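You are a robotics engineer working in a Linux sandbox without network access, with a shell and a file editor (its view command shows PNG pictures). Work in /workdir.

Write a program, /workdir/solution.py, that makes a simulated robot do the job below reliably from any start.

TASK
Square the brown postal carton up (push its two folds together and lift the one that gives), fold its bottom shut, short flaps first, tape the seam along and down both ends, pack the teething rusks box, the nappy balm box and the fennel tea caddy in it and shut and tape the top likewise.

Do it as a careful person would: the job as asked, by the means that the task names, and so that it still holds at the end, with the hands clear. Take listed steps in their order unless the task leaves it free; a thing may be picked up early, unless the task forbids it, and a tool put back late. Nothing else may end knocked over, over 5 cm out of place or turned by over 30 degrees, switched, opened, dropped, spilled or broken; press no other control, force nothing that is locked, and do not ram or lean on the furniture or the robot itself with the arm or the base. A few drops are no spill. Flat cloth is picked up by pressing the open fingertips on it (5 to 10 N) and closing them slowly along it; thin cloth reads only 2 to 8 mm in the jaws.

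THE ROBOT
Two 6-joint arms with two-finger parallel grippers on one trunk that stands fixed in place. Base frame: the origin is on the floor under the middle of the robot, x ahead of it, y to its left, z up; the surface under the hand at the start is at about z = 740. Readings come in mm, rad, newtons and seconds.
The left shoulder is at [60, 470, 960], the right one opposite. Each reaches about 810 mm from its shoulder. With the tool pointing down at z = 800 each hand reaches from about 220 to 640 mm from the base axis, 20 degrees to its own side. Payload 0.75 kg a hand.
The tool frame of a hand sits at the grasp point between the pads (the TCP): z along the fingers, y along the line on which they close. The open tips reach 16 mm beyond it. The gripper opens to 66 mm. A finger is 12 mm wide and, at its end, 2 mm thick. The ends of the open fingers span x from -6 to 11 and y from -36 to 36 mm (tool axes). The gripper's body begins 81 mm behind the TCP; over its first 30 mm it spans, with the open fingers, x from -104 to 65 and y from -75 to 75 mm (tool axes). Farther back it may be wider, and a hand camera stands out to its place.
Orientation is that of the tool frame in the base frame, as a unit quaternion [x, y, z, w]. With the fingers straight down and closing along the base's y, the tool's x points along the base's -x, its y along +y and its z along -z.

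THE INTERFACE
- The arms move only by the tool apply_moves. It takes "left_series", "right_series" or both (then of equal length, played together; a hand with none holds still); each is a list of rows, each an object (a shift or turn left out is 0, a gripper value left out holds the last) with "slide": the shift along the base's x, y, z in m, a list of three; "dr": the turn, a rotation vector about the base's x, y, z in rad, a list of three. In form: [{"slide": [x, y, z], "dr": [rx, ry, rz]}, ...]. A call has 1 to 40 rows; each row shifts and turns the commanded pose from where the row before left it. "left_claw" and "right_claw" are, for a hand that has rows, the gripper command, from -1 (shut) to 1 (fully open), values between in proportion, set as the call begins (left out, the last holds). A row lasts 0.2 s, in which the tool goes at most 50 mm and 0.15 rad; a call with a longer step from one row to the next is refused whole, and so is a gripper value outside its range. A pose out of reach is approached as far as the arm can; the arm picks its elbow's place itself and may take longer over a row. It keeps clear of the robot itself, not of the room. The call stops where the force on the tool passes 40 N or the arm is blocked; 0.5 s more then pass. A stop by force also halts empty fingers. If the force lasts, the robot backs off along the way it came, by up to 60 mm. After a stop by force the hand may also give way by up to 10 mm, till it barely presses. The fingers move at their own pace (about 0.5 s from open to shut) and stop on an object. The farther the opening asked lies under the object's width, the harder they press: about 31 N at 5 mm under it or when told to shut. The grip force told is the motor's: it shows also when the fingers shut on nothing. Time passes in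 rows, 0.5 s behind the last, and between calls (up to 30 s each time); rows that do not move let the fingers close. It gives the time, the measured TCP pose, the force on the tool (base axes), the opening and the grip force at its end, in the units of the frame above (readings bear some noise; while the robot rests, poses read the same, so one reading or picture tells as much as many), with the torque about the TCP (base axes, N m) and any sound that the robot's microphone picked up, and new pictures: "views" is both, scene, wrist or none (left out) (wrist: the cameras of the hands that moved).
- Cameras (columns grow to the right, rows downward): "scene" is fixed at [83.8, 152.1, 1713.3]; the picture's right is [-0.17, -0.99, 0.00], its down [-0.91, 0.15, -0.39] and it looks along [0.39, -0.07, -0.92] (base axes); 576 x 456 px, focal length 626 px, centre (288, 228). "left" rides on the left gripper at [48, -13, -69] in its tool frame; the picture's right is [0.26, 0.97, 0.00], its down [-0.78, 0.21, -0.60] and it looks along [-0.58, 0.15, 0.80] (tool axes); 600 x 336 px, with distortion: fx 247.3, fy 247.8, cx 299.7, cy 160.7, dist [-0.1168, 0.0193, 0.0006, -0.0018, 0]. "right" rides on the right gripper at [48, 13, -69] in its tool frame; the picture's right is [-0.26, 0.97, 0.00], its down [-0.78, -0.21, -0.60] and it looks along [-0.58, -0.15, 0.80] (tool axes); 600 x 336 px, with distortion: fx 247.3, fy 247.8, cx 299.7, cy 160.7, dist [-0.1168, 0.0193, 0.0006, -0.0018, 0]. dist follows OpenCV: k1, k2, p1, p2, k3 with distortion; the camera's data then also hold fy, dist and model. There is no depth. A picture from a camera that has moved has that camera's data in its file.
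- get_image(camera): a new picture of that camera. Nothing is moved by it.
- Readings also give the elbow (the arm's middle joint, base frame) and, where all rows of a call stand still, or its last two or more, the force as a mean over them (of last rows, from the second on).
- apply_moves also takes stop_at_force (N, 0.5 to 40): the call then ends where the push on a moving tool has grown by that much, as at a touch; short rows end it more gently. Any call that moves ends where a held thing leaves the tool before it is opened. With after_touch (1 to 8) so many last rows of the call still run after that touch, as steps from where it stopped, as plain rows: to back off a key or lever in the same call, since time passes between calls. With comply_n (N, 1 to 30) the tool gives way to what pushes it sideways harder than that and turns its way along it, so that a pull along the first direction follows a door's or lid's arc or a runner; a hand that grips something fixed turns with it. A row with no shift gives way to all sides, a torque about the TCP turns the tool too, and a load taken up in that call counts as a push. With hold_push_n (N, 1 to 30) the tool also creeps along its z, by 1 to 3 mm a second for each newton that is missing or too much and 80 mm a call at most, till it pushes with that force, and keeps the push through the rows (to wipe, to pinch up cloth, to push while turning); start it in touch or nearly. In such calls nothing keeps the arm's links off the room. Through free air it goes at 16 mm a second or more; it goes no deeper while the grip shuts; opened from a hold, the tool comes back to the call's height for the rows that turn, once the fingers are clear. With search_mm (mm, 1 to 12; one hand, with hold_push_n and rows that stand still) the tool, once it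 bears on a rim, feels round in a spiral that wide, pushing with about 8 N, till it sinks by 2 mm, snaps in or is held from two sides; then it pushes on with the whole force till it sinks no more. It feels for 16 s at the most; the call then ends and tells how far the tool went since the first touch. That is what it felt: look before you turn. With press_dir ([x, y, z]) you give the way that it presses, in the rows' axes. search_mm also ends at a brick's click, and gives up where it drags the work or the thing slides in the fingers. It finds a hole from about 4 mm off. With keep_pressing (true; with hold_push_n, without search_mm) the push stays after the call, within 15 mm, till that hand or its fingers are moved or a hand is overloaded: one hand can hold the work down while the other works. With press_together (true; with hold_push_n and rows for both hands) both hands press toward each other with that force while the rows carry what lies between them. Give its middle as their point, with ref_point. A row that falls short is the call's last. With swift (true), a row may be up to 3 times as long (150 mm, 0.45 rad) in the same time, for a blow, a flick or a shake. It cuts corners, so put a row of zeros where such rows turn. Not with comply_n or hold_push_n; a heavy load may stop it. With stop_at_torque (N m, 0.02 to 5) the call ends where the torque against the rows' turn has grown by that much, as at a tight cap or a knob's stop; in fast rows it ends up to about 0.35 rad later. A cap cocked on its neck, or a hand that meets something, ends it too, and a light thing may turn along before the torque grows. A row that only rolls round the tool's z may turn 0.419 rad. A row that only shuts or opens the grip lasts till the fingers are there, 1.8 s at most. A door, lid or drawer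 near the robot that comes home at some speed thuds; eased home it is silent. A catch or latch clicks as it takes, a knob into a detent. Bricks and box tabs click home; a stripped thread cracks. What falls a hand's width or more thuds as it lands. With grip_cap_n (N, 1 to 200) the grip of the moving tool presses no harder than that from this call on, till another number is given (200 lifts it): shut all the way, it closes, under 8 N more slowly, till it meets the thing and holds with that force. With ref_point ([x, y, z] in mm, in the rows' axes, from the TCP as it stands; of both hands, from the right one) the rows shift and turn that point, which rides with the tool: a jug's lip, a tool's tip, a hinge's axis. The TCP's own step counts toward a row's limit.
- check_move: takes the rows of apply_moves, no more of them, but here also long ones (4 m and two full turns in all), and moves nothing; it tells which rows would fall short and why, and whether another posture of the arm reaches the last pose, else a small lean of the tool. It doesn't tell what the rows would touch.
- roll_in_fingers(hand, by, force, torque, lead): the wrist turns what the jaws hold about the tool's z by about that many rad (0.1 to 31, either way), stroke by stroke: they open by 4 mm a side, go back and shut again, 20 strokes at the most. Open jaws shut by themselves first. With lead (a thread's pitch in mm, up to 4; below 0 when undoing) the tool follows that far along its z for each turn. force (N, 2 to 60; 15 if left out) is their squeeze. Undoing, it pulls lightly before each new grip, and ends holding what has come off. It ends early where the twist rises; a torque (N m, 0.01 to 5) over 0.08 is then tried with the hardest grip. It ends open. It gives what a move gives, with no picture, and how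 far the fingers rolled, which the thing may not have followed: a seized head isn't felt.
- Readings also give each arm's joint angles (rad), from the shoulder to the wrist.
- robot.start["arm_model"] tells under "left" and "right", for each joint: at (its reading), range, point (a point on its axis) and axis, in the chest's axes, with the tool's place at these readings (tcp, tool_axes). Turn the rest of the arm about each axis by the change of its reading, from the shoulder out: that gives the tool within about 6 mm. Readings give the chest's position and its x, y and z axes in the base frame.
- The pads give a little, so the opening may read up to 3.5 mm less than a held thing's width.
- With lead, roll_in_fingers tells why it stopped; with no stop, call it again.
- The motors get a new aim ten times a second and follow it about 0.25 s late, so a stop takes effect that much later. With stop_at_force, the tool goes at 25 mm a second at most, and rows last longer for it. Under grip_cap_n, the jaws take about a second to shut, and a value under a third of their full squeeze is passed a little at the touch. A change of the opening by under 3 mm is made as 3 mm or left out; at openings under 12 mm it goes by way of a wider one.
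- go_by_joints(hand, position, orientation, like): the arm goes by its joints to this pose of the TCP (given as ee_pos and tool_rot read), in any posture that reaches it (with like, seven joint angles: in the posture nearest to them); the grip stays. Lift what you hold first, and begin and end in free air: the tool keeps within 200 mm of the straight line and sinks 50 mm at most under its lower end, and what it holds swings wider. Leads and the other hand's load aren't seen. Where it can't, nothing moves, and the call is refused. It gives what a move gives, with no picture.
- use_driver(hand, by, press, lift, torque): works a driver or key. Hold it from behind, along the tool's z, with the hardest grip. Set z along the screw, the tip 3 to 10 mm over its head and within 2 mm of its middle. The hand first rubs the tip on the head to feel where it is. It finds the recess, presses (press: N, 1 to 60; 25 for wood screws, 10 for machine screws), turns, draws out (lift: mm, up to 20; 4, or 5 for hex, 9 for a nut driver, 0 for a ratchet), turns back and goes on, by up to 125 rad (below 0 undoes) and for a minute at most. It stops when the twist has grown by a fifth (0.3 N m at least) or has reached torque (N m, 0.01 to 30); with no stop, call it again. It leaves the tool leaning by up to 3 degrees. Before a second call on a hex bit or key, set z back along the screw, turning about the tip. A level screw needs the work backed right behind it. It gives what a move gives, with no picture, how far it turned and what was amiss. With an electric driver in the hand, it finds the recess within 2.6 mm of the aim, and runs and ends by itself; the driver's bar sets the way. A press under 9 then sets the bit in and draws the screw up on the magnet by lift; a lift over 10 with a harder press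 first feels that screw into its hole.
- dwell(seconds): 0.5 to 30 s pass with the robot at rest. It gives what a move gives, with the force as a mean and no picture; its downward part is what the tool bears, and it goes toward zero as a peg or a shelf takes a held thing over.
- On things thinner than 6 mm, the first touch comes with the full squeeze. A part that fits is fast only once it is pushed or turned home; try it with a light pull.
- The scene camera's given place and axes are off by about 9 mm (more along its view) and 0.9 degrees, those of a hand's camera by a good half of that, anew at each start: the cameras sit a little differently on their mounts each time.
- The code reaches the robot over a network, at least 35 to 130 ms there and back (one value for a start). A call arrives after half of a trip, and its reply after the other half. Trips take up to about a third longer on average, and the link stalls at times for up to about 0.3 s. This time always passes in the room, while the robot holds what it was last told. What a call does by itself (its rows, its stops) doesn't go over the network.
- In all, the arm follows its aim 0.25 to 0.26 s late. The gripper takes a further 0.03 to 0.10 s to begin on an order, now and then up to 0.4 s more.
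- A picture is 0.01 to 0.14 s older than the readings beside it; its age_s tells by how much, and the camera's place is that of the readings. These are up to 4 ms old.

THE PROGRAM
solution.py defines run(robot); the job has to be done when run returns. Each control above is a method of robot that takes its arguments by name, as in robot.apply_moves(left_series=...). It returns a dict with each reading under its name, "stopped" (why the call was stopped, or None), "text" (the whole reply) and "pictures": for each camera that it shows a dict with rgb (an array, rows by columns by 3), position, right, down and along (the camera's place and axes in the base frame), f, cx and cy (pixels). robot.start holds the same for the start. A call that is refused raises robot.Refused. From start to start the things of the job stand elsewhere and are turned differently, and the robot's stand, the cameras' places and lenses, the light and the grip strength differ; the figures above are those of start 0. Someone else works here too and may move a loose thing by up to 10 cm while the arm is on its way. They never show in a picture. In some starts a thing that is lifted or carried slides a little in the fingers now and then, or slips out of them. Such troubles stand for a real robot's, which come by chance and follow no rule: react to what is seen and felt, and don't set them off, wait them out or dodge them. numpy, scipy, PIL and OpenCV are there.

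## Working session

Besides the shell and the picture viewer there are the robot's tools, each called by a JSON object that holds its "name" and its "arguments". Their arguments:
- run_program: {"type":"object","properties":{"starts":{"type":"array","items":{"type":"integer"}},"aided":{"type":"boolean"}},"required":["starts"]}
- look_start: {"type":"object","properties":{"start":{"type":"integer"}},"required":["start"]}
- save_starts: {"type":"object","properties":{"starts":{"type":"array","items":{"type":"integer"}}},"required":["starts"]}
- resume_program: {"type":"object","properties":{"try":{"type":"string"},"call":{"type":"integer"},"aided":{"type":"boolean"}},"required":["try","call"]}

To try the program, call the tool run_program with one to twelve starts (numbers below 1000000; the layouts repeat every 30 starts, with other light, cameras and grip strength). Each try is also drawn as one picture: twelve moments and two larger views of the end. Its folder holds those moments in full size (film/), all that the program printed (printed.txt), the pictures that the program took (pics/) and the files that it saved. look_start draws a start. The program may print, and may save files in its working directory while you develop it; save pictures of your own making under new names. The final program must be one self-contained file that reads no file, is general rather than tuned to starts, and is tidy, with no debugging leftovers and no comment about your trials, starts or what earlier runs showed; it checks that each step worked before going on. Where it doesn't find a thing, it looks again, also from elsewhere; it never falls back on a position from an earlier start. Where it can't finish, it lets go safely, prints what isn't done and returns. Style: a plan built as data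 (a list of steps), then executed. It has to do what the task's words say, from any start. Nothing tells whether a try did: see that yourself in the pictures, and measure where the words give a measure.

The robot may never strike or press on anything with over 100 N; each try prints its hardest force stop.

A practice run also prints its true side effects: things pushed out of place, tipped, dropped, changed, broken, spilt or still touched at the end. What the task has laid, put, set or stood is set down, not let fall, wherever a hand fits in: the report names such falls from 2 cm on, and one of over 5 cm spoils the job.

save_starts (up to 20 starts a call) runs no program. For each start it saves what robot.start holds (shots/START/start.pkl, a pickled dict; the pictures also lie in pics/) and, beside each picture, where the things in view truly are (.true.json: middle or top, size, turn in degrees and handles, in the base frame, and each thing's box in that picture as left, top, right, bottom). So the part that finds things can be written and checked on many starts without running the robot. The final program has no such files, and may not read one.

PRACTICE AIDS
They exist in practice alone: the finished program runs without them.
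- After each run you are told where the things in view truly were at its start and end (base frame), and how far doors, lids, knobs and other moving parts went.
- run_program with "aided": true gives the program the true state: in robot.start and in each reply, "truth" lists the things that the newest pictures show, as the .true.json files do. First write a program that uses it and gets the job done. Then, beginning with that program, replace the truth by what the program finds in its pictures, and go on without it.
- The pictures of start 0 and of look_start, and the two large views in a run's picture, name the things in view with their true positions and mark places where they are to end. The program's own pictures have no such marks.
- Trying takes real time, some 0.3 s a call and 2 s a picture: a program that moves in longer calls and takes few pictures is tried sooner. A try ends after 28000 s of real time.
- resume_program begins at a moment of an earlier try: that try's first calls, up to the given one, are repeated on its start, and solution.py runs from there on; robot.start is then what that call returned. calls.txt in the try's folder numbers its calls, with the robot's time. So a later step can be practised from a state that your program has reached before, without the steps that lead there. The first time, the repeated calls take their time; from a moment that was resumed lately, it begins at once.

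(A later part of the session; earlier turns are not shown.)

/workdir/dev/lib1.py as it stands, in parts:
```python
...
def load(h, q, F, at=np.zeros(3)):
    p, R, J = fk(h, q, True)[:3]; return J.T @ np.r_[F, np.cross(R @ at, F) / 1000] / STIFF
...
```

View /workdir/ends.png

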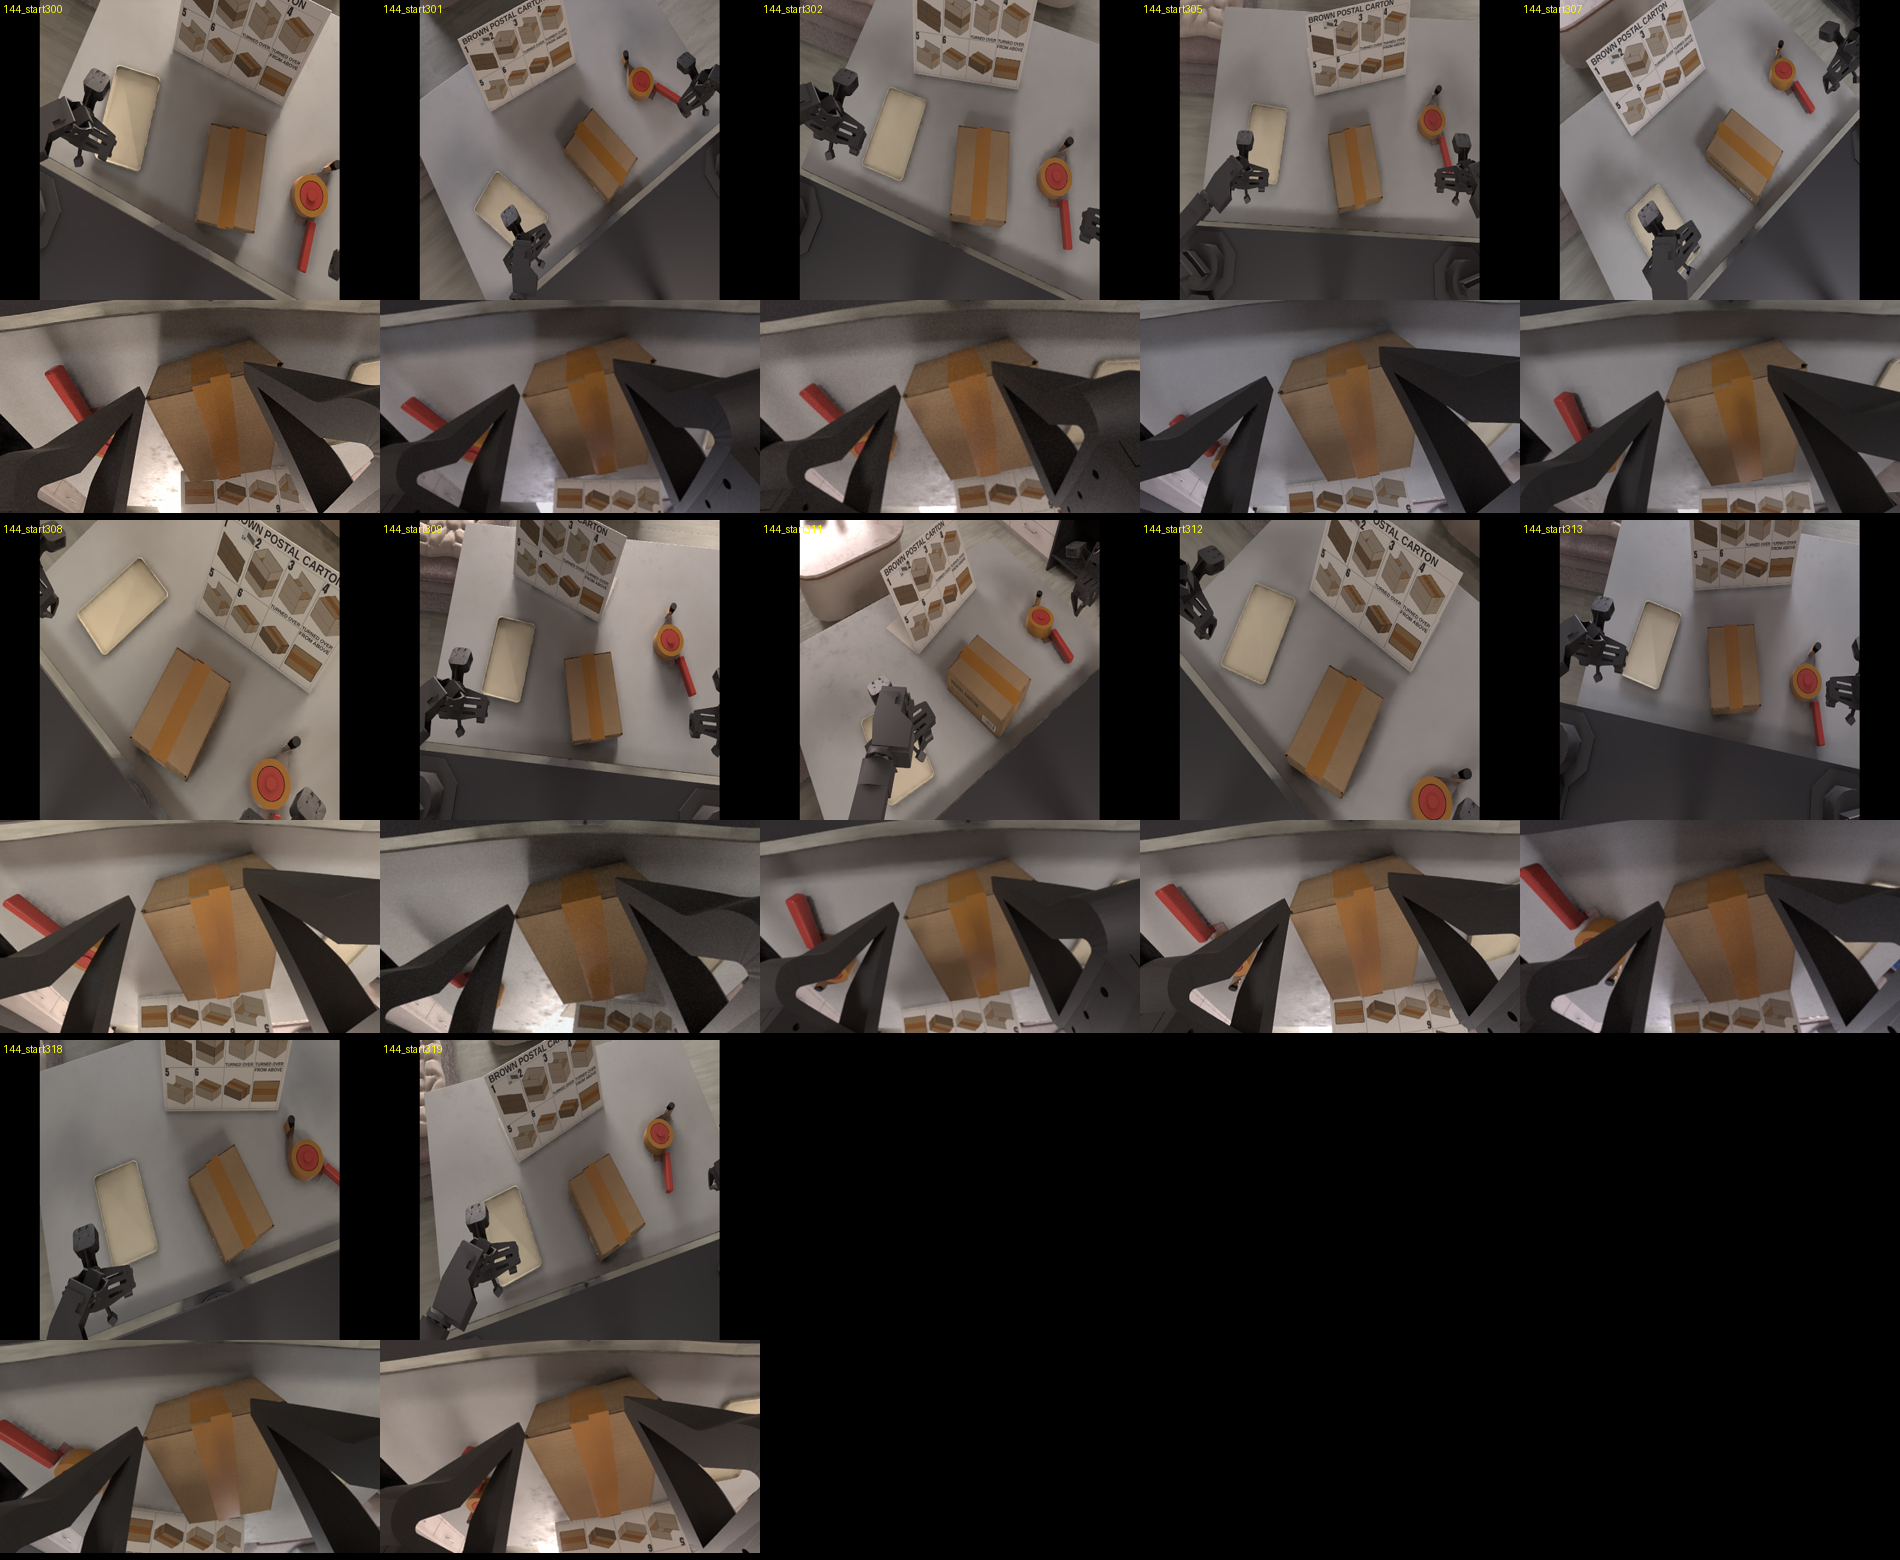

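View /workdir/runs/144_start308/film.png

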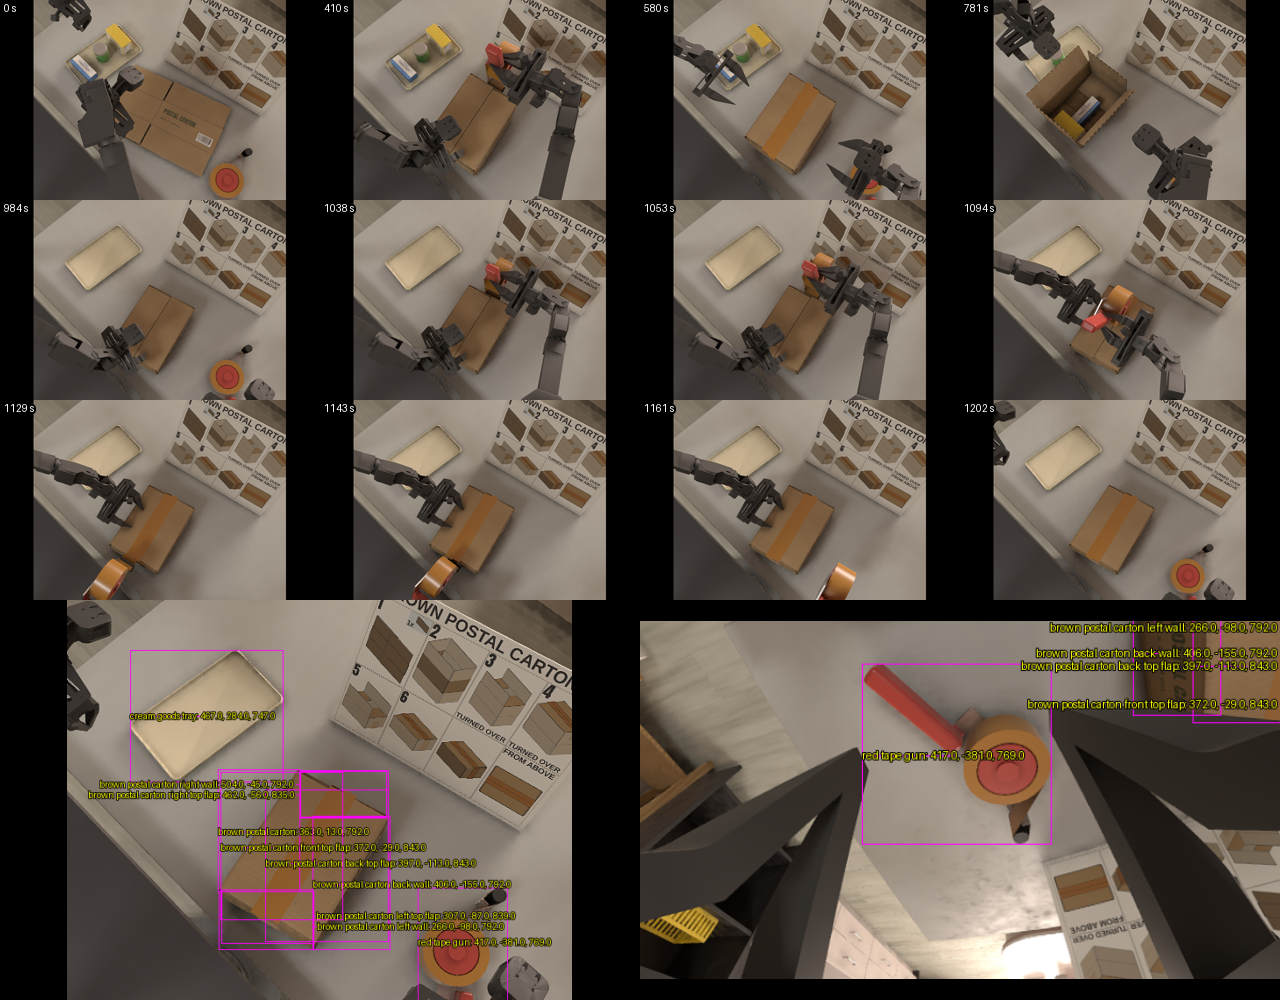

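```bash
cd /workdir; cat > dev/mids.py <<'EOF'
import sys, glob, json, numpy as np
from PIL import Image, ImageDraw
D = sorted(glob.glob('/workdir/runs/%s_start*' % sys.argv[1]), key=lambda d: int(d.split('start')[-1]))
S = 310; W = Image.new('RGB', (6 * S, ((len(D) + 5) // 6) * (2 * S + 174)))
def crop(p, point):
    c = json.load(open(p[:-4] + '.json')); d = np.array(point) - c['position']; z = d @ c['along']
    u, v, r = c['cx'] + c['f'] * (d @ c['right']) / z, c['cy'] + c['f'] * (d @ c['down']) / z, c['f'] * 175 / z
    return Image.open(p).convert('RGB').crop((u - r, v - r, u + r, v + r)).resize((S, S), Image.LANCZOS).point(lambda x: 255 * (x / 255) ** .7)
for i, d in enumerate(D):
    P = {int(p.split('/')[-1].split('_')[0]): p for p in glob.glob(d + '/pics/*.png') if not p.split('/')[-1].startswith('000')}
    cam = {n: p.split('_')[-1][:-4] for n, p in P.items()}; N = sorted(P)
    lone = [n for n in N if cam[n] == 'left' and 150 < n and not any(cam.get(n + k) in ('scene', 'right') for k in (-1, -2))]
    packed = next(n for n in N if n > lone[-1] and cam[n] == 'scene')
    k = max(j for j in range(len(N) - 2) if N[j] < lone[0] and [cam[n] for n in N[j:j + 3]] == ['scene', 'scene', 'right'] and N[j + 1] == N[j] + 1 and N[j + 2] > N[j + 1] + 2)
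    x, y = (i % 6) * S, (i // 6) * (2 * S + 174)
    a = crop(P[N[k + 1]], (385, -70, 900)); ImageDraw.Draw(a).text((3, 3), d.split('/')[-1], fill='yellow')
    W.paste(a, (x, y)); W.paste(Image.open(P[N[k + 2]]).resize((S, 174)), (x, y + S)); W.paste(crop(P[packed], (378, 45, 830)), (x, y + S + 174))
    print(d.split('/')[-1], N[k + 1], N[k + 2], packed)
W.save('/workdir/mids.png')
EOF
python3 dev/mids.py 144
```

```text
144_start300 308 312 434
144_start301 301 305 415
144_start302 326 330 440
144_start305 311 315 425
144_start307 302 306 417
144_start308 315 319 467
144_start309 297 301 412
144_start311 300 304 424
144_start312 312 316 426
144_start313 310 314 425
144_start318 317 321 431
144_start319 300 304 414
```

View /workdir/mids.png

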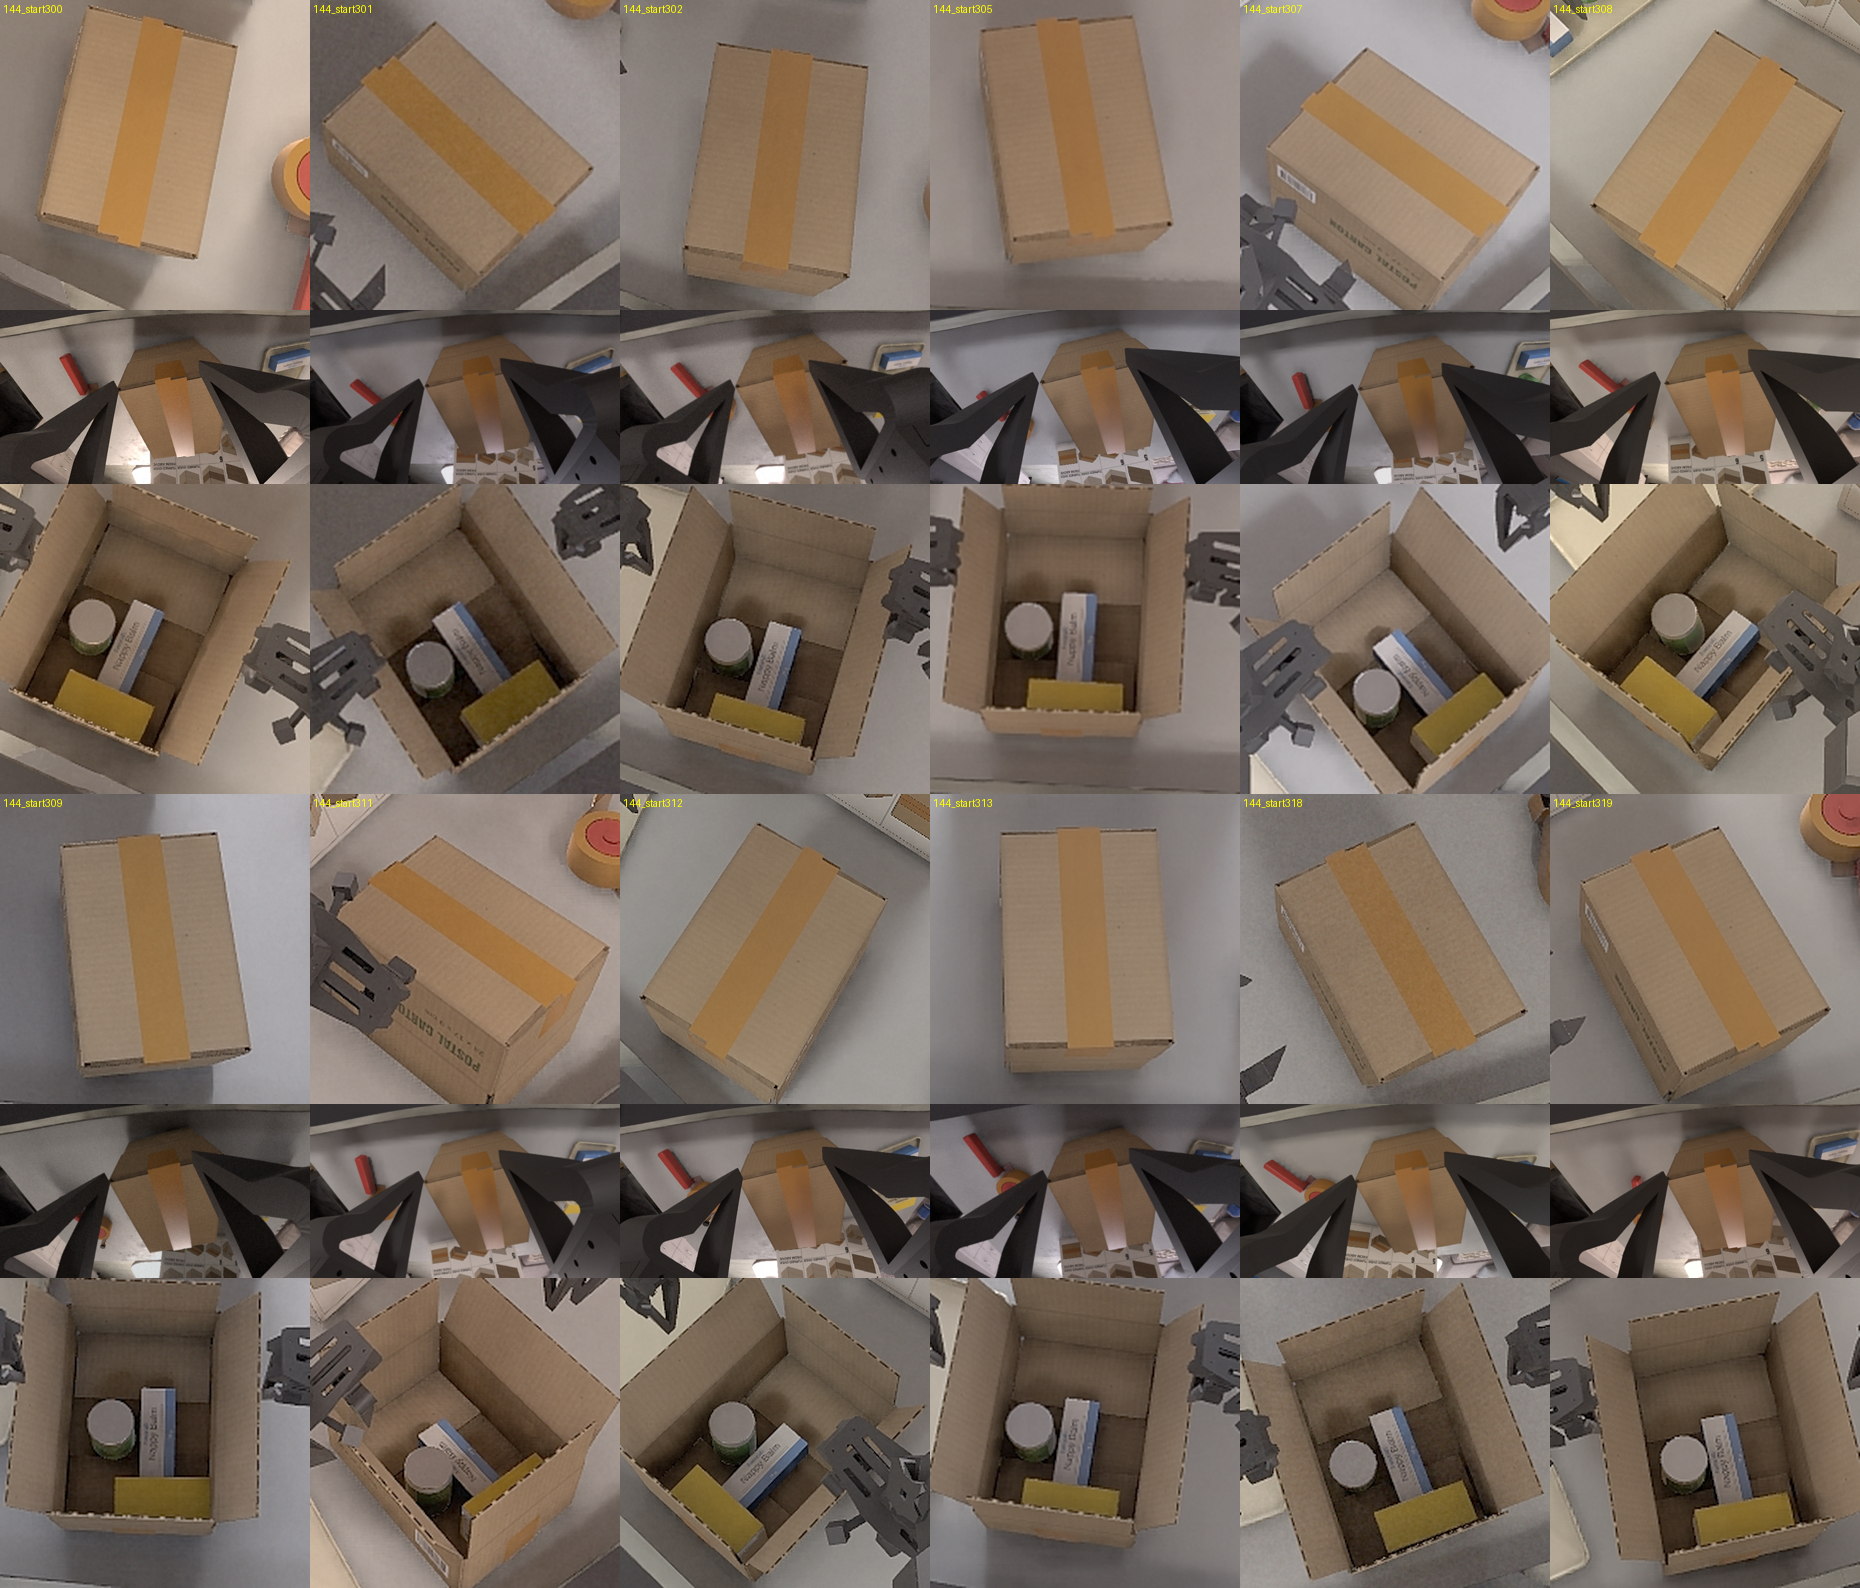

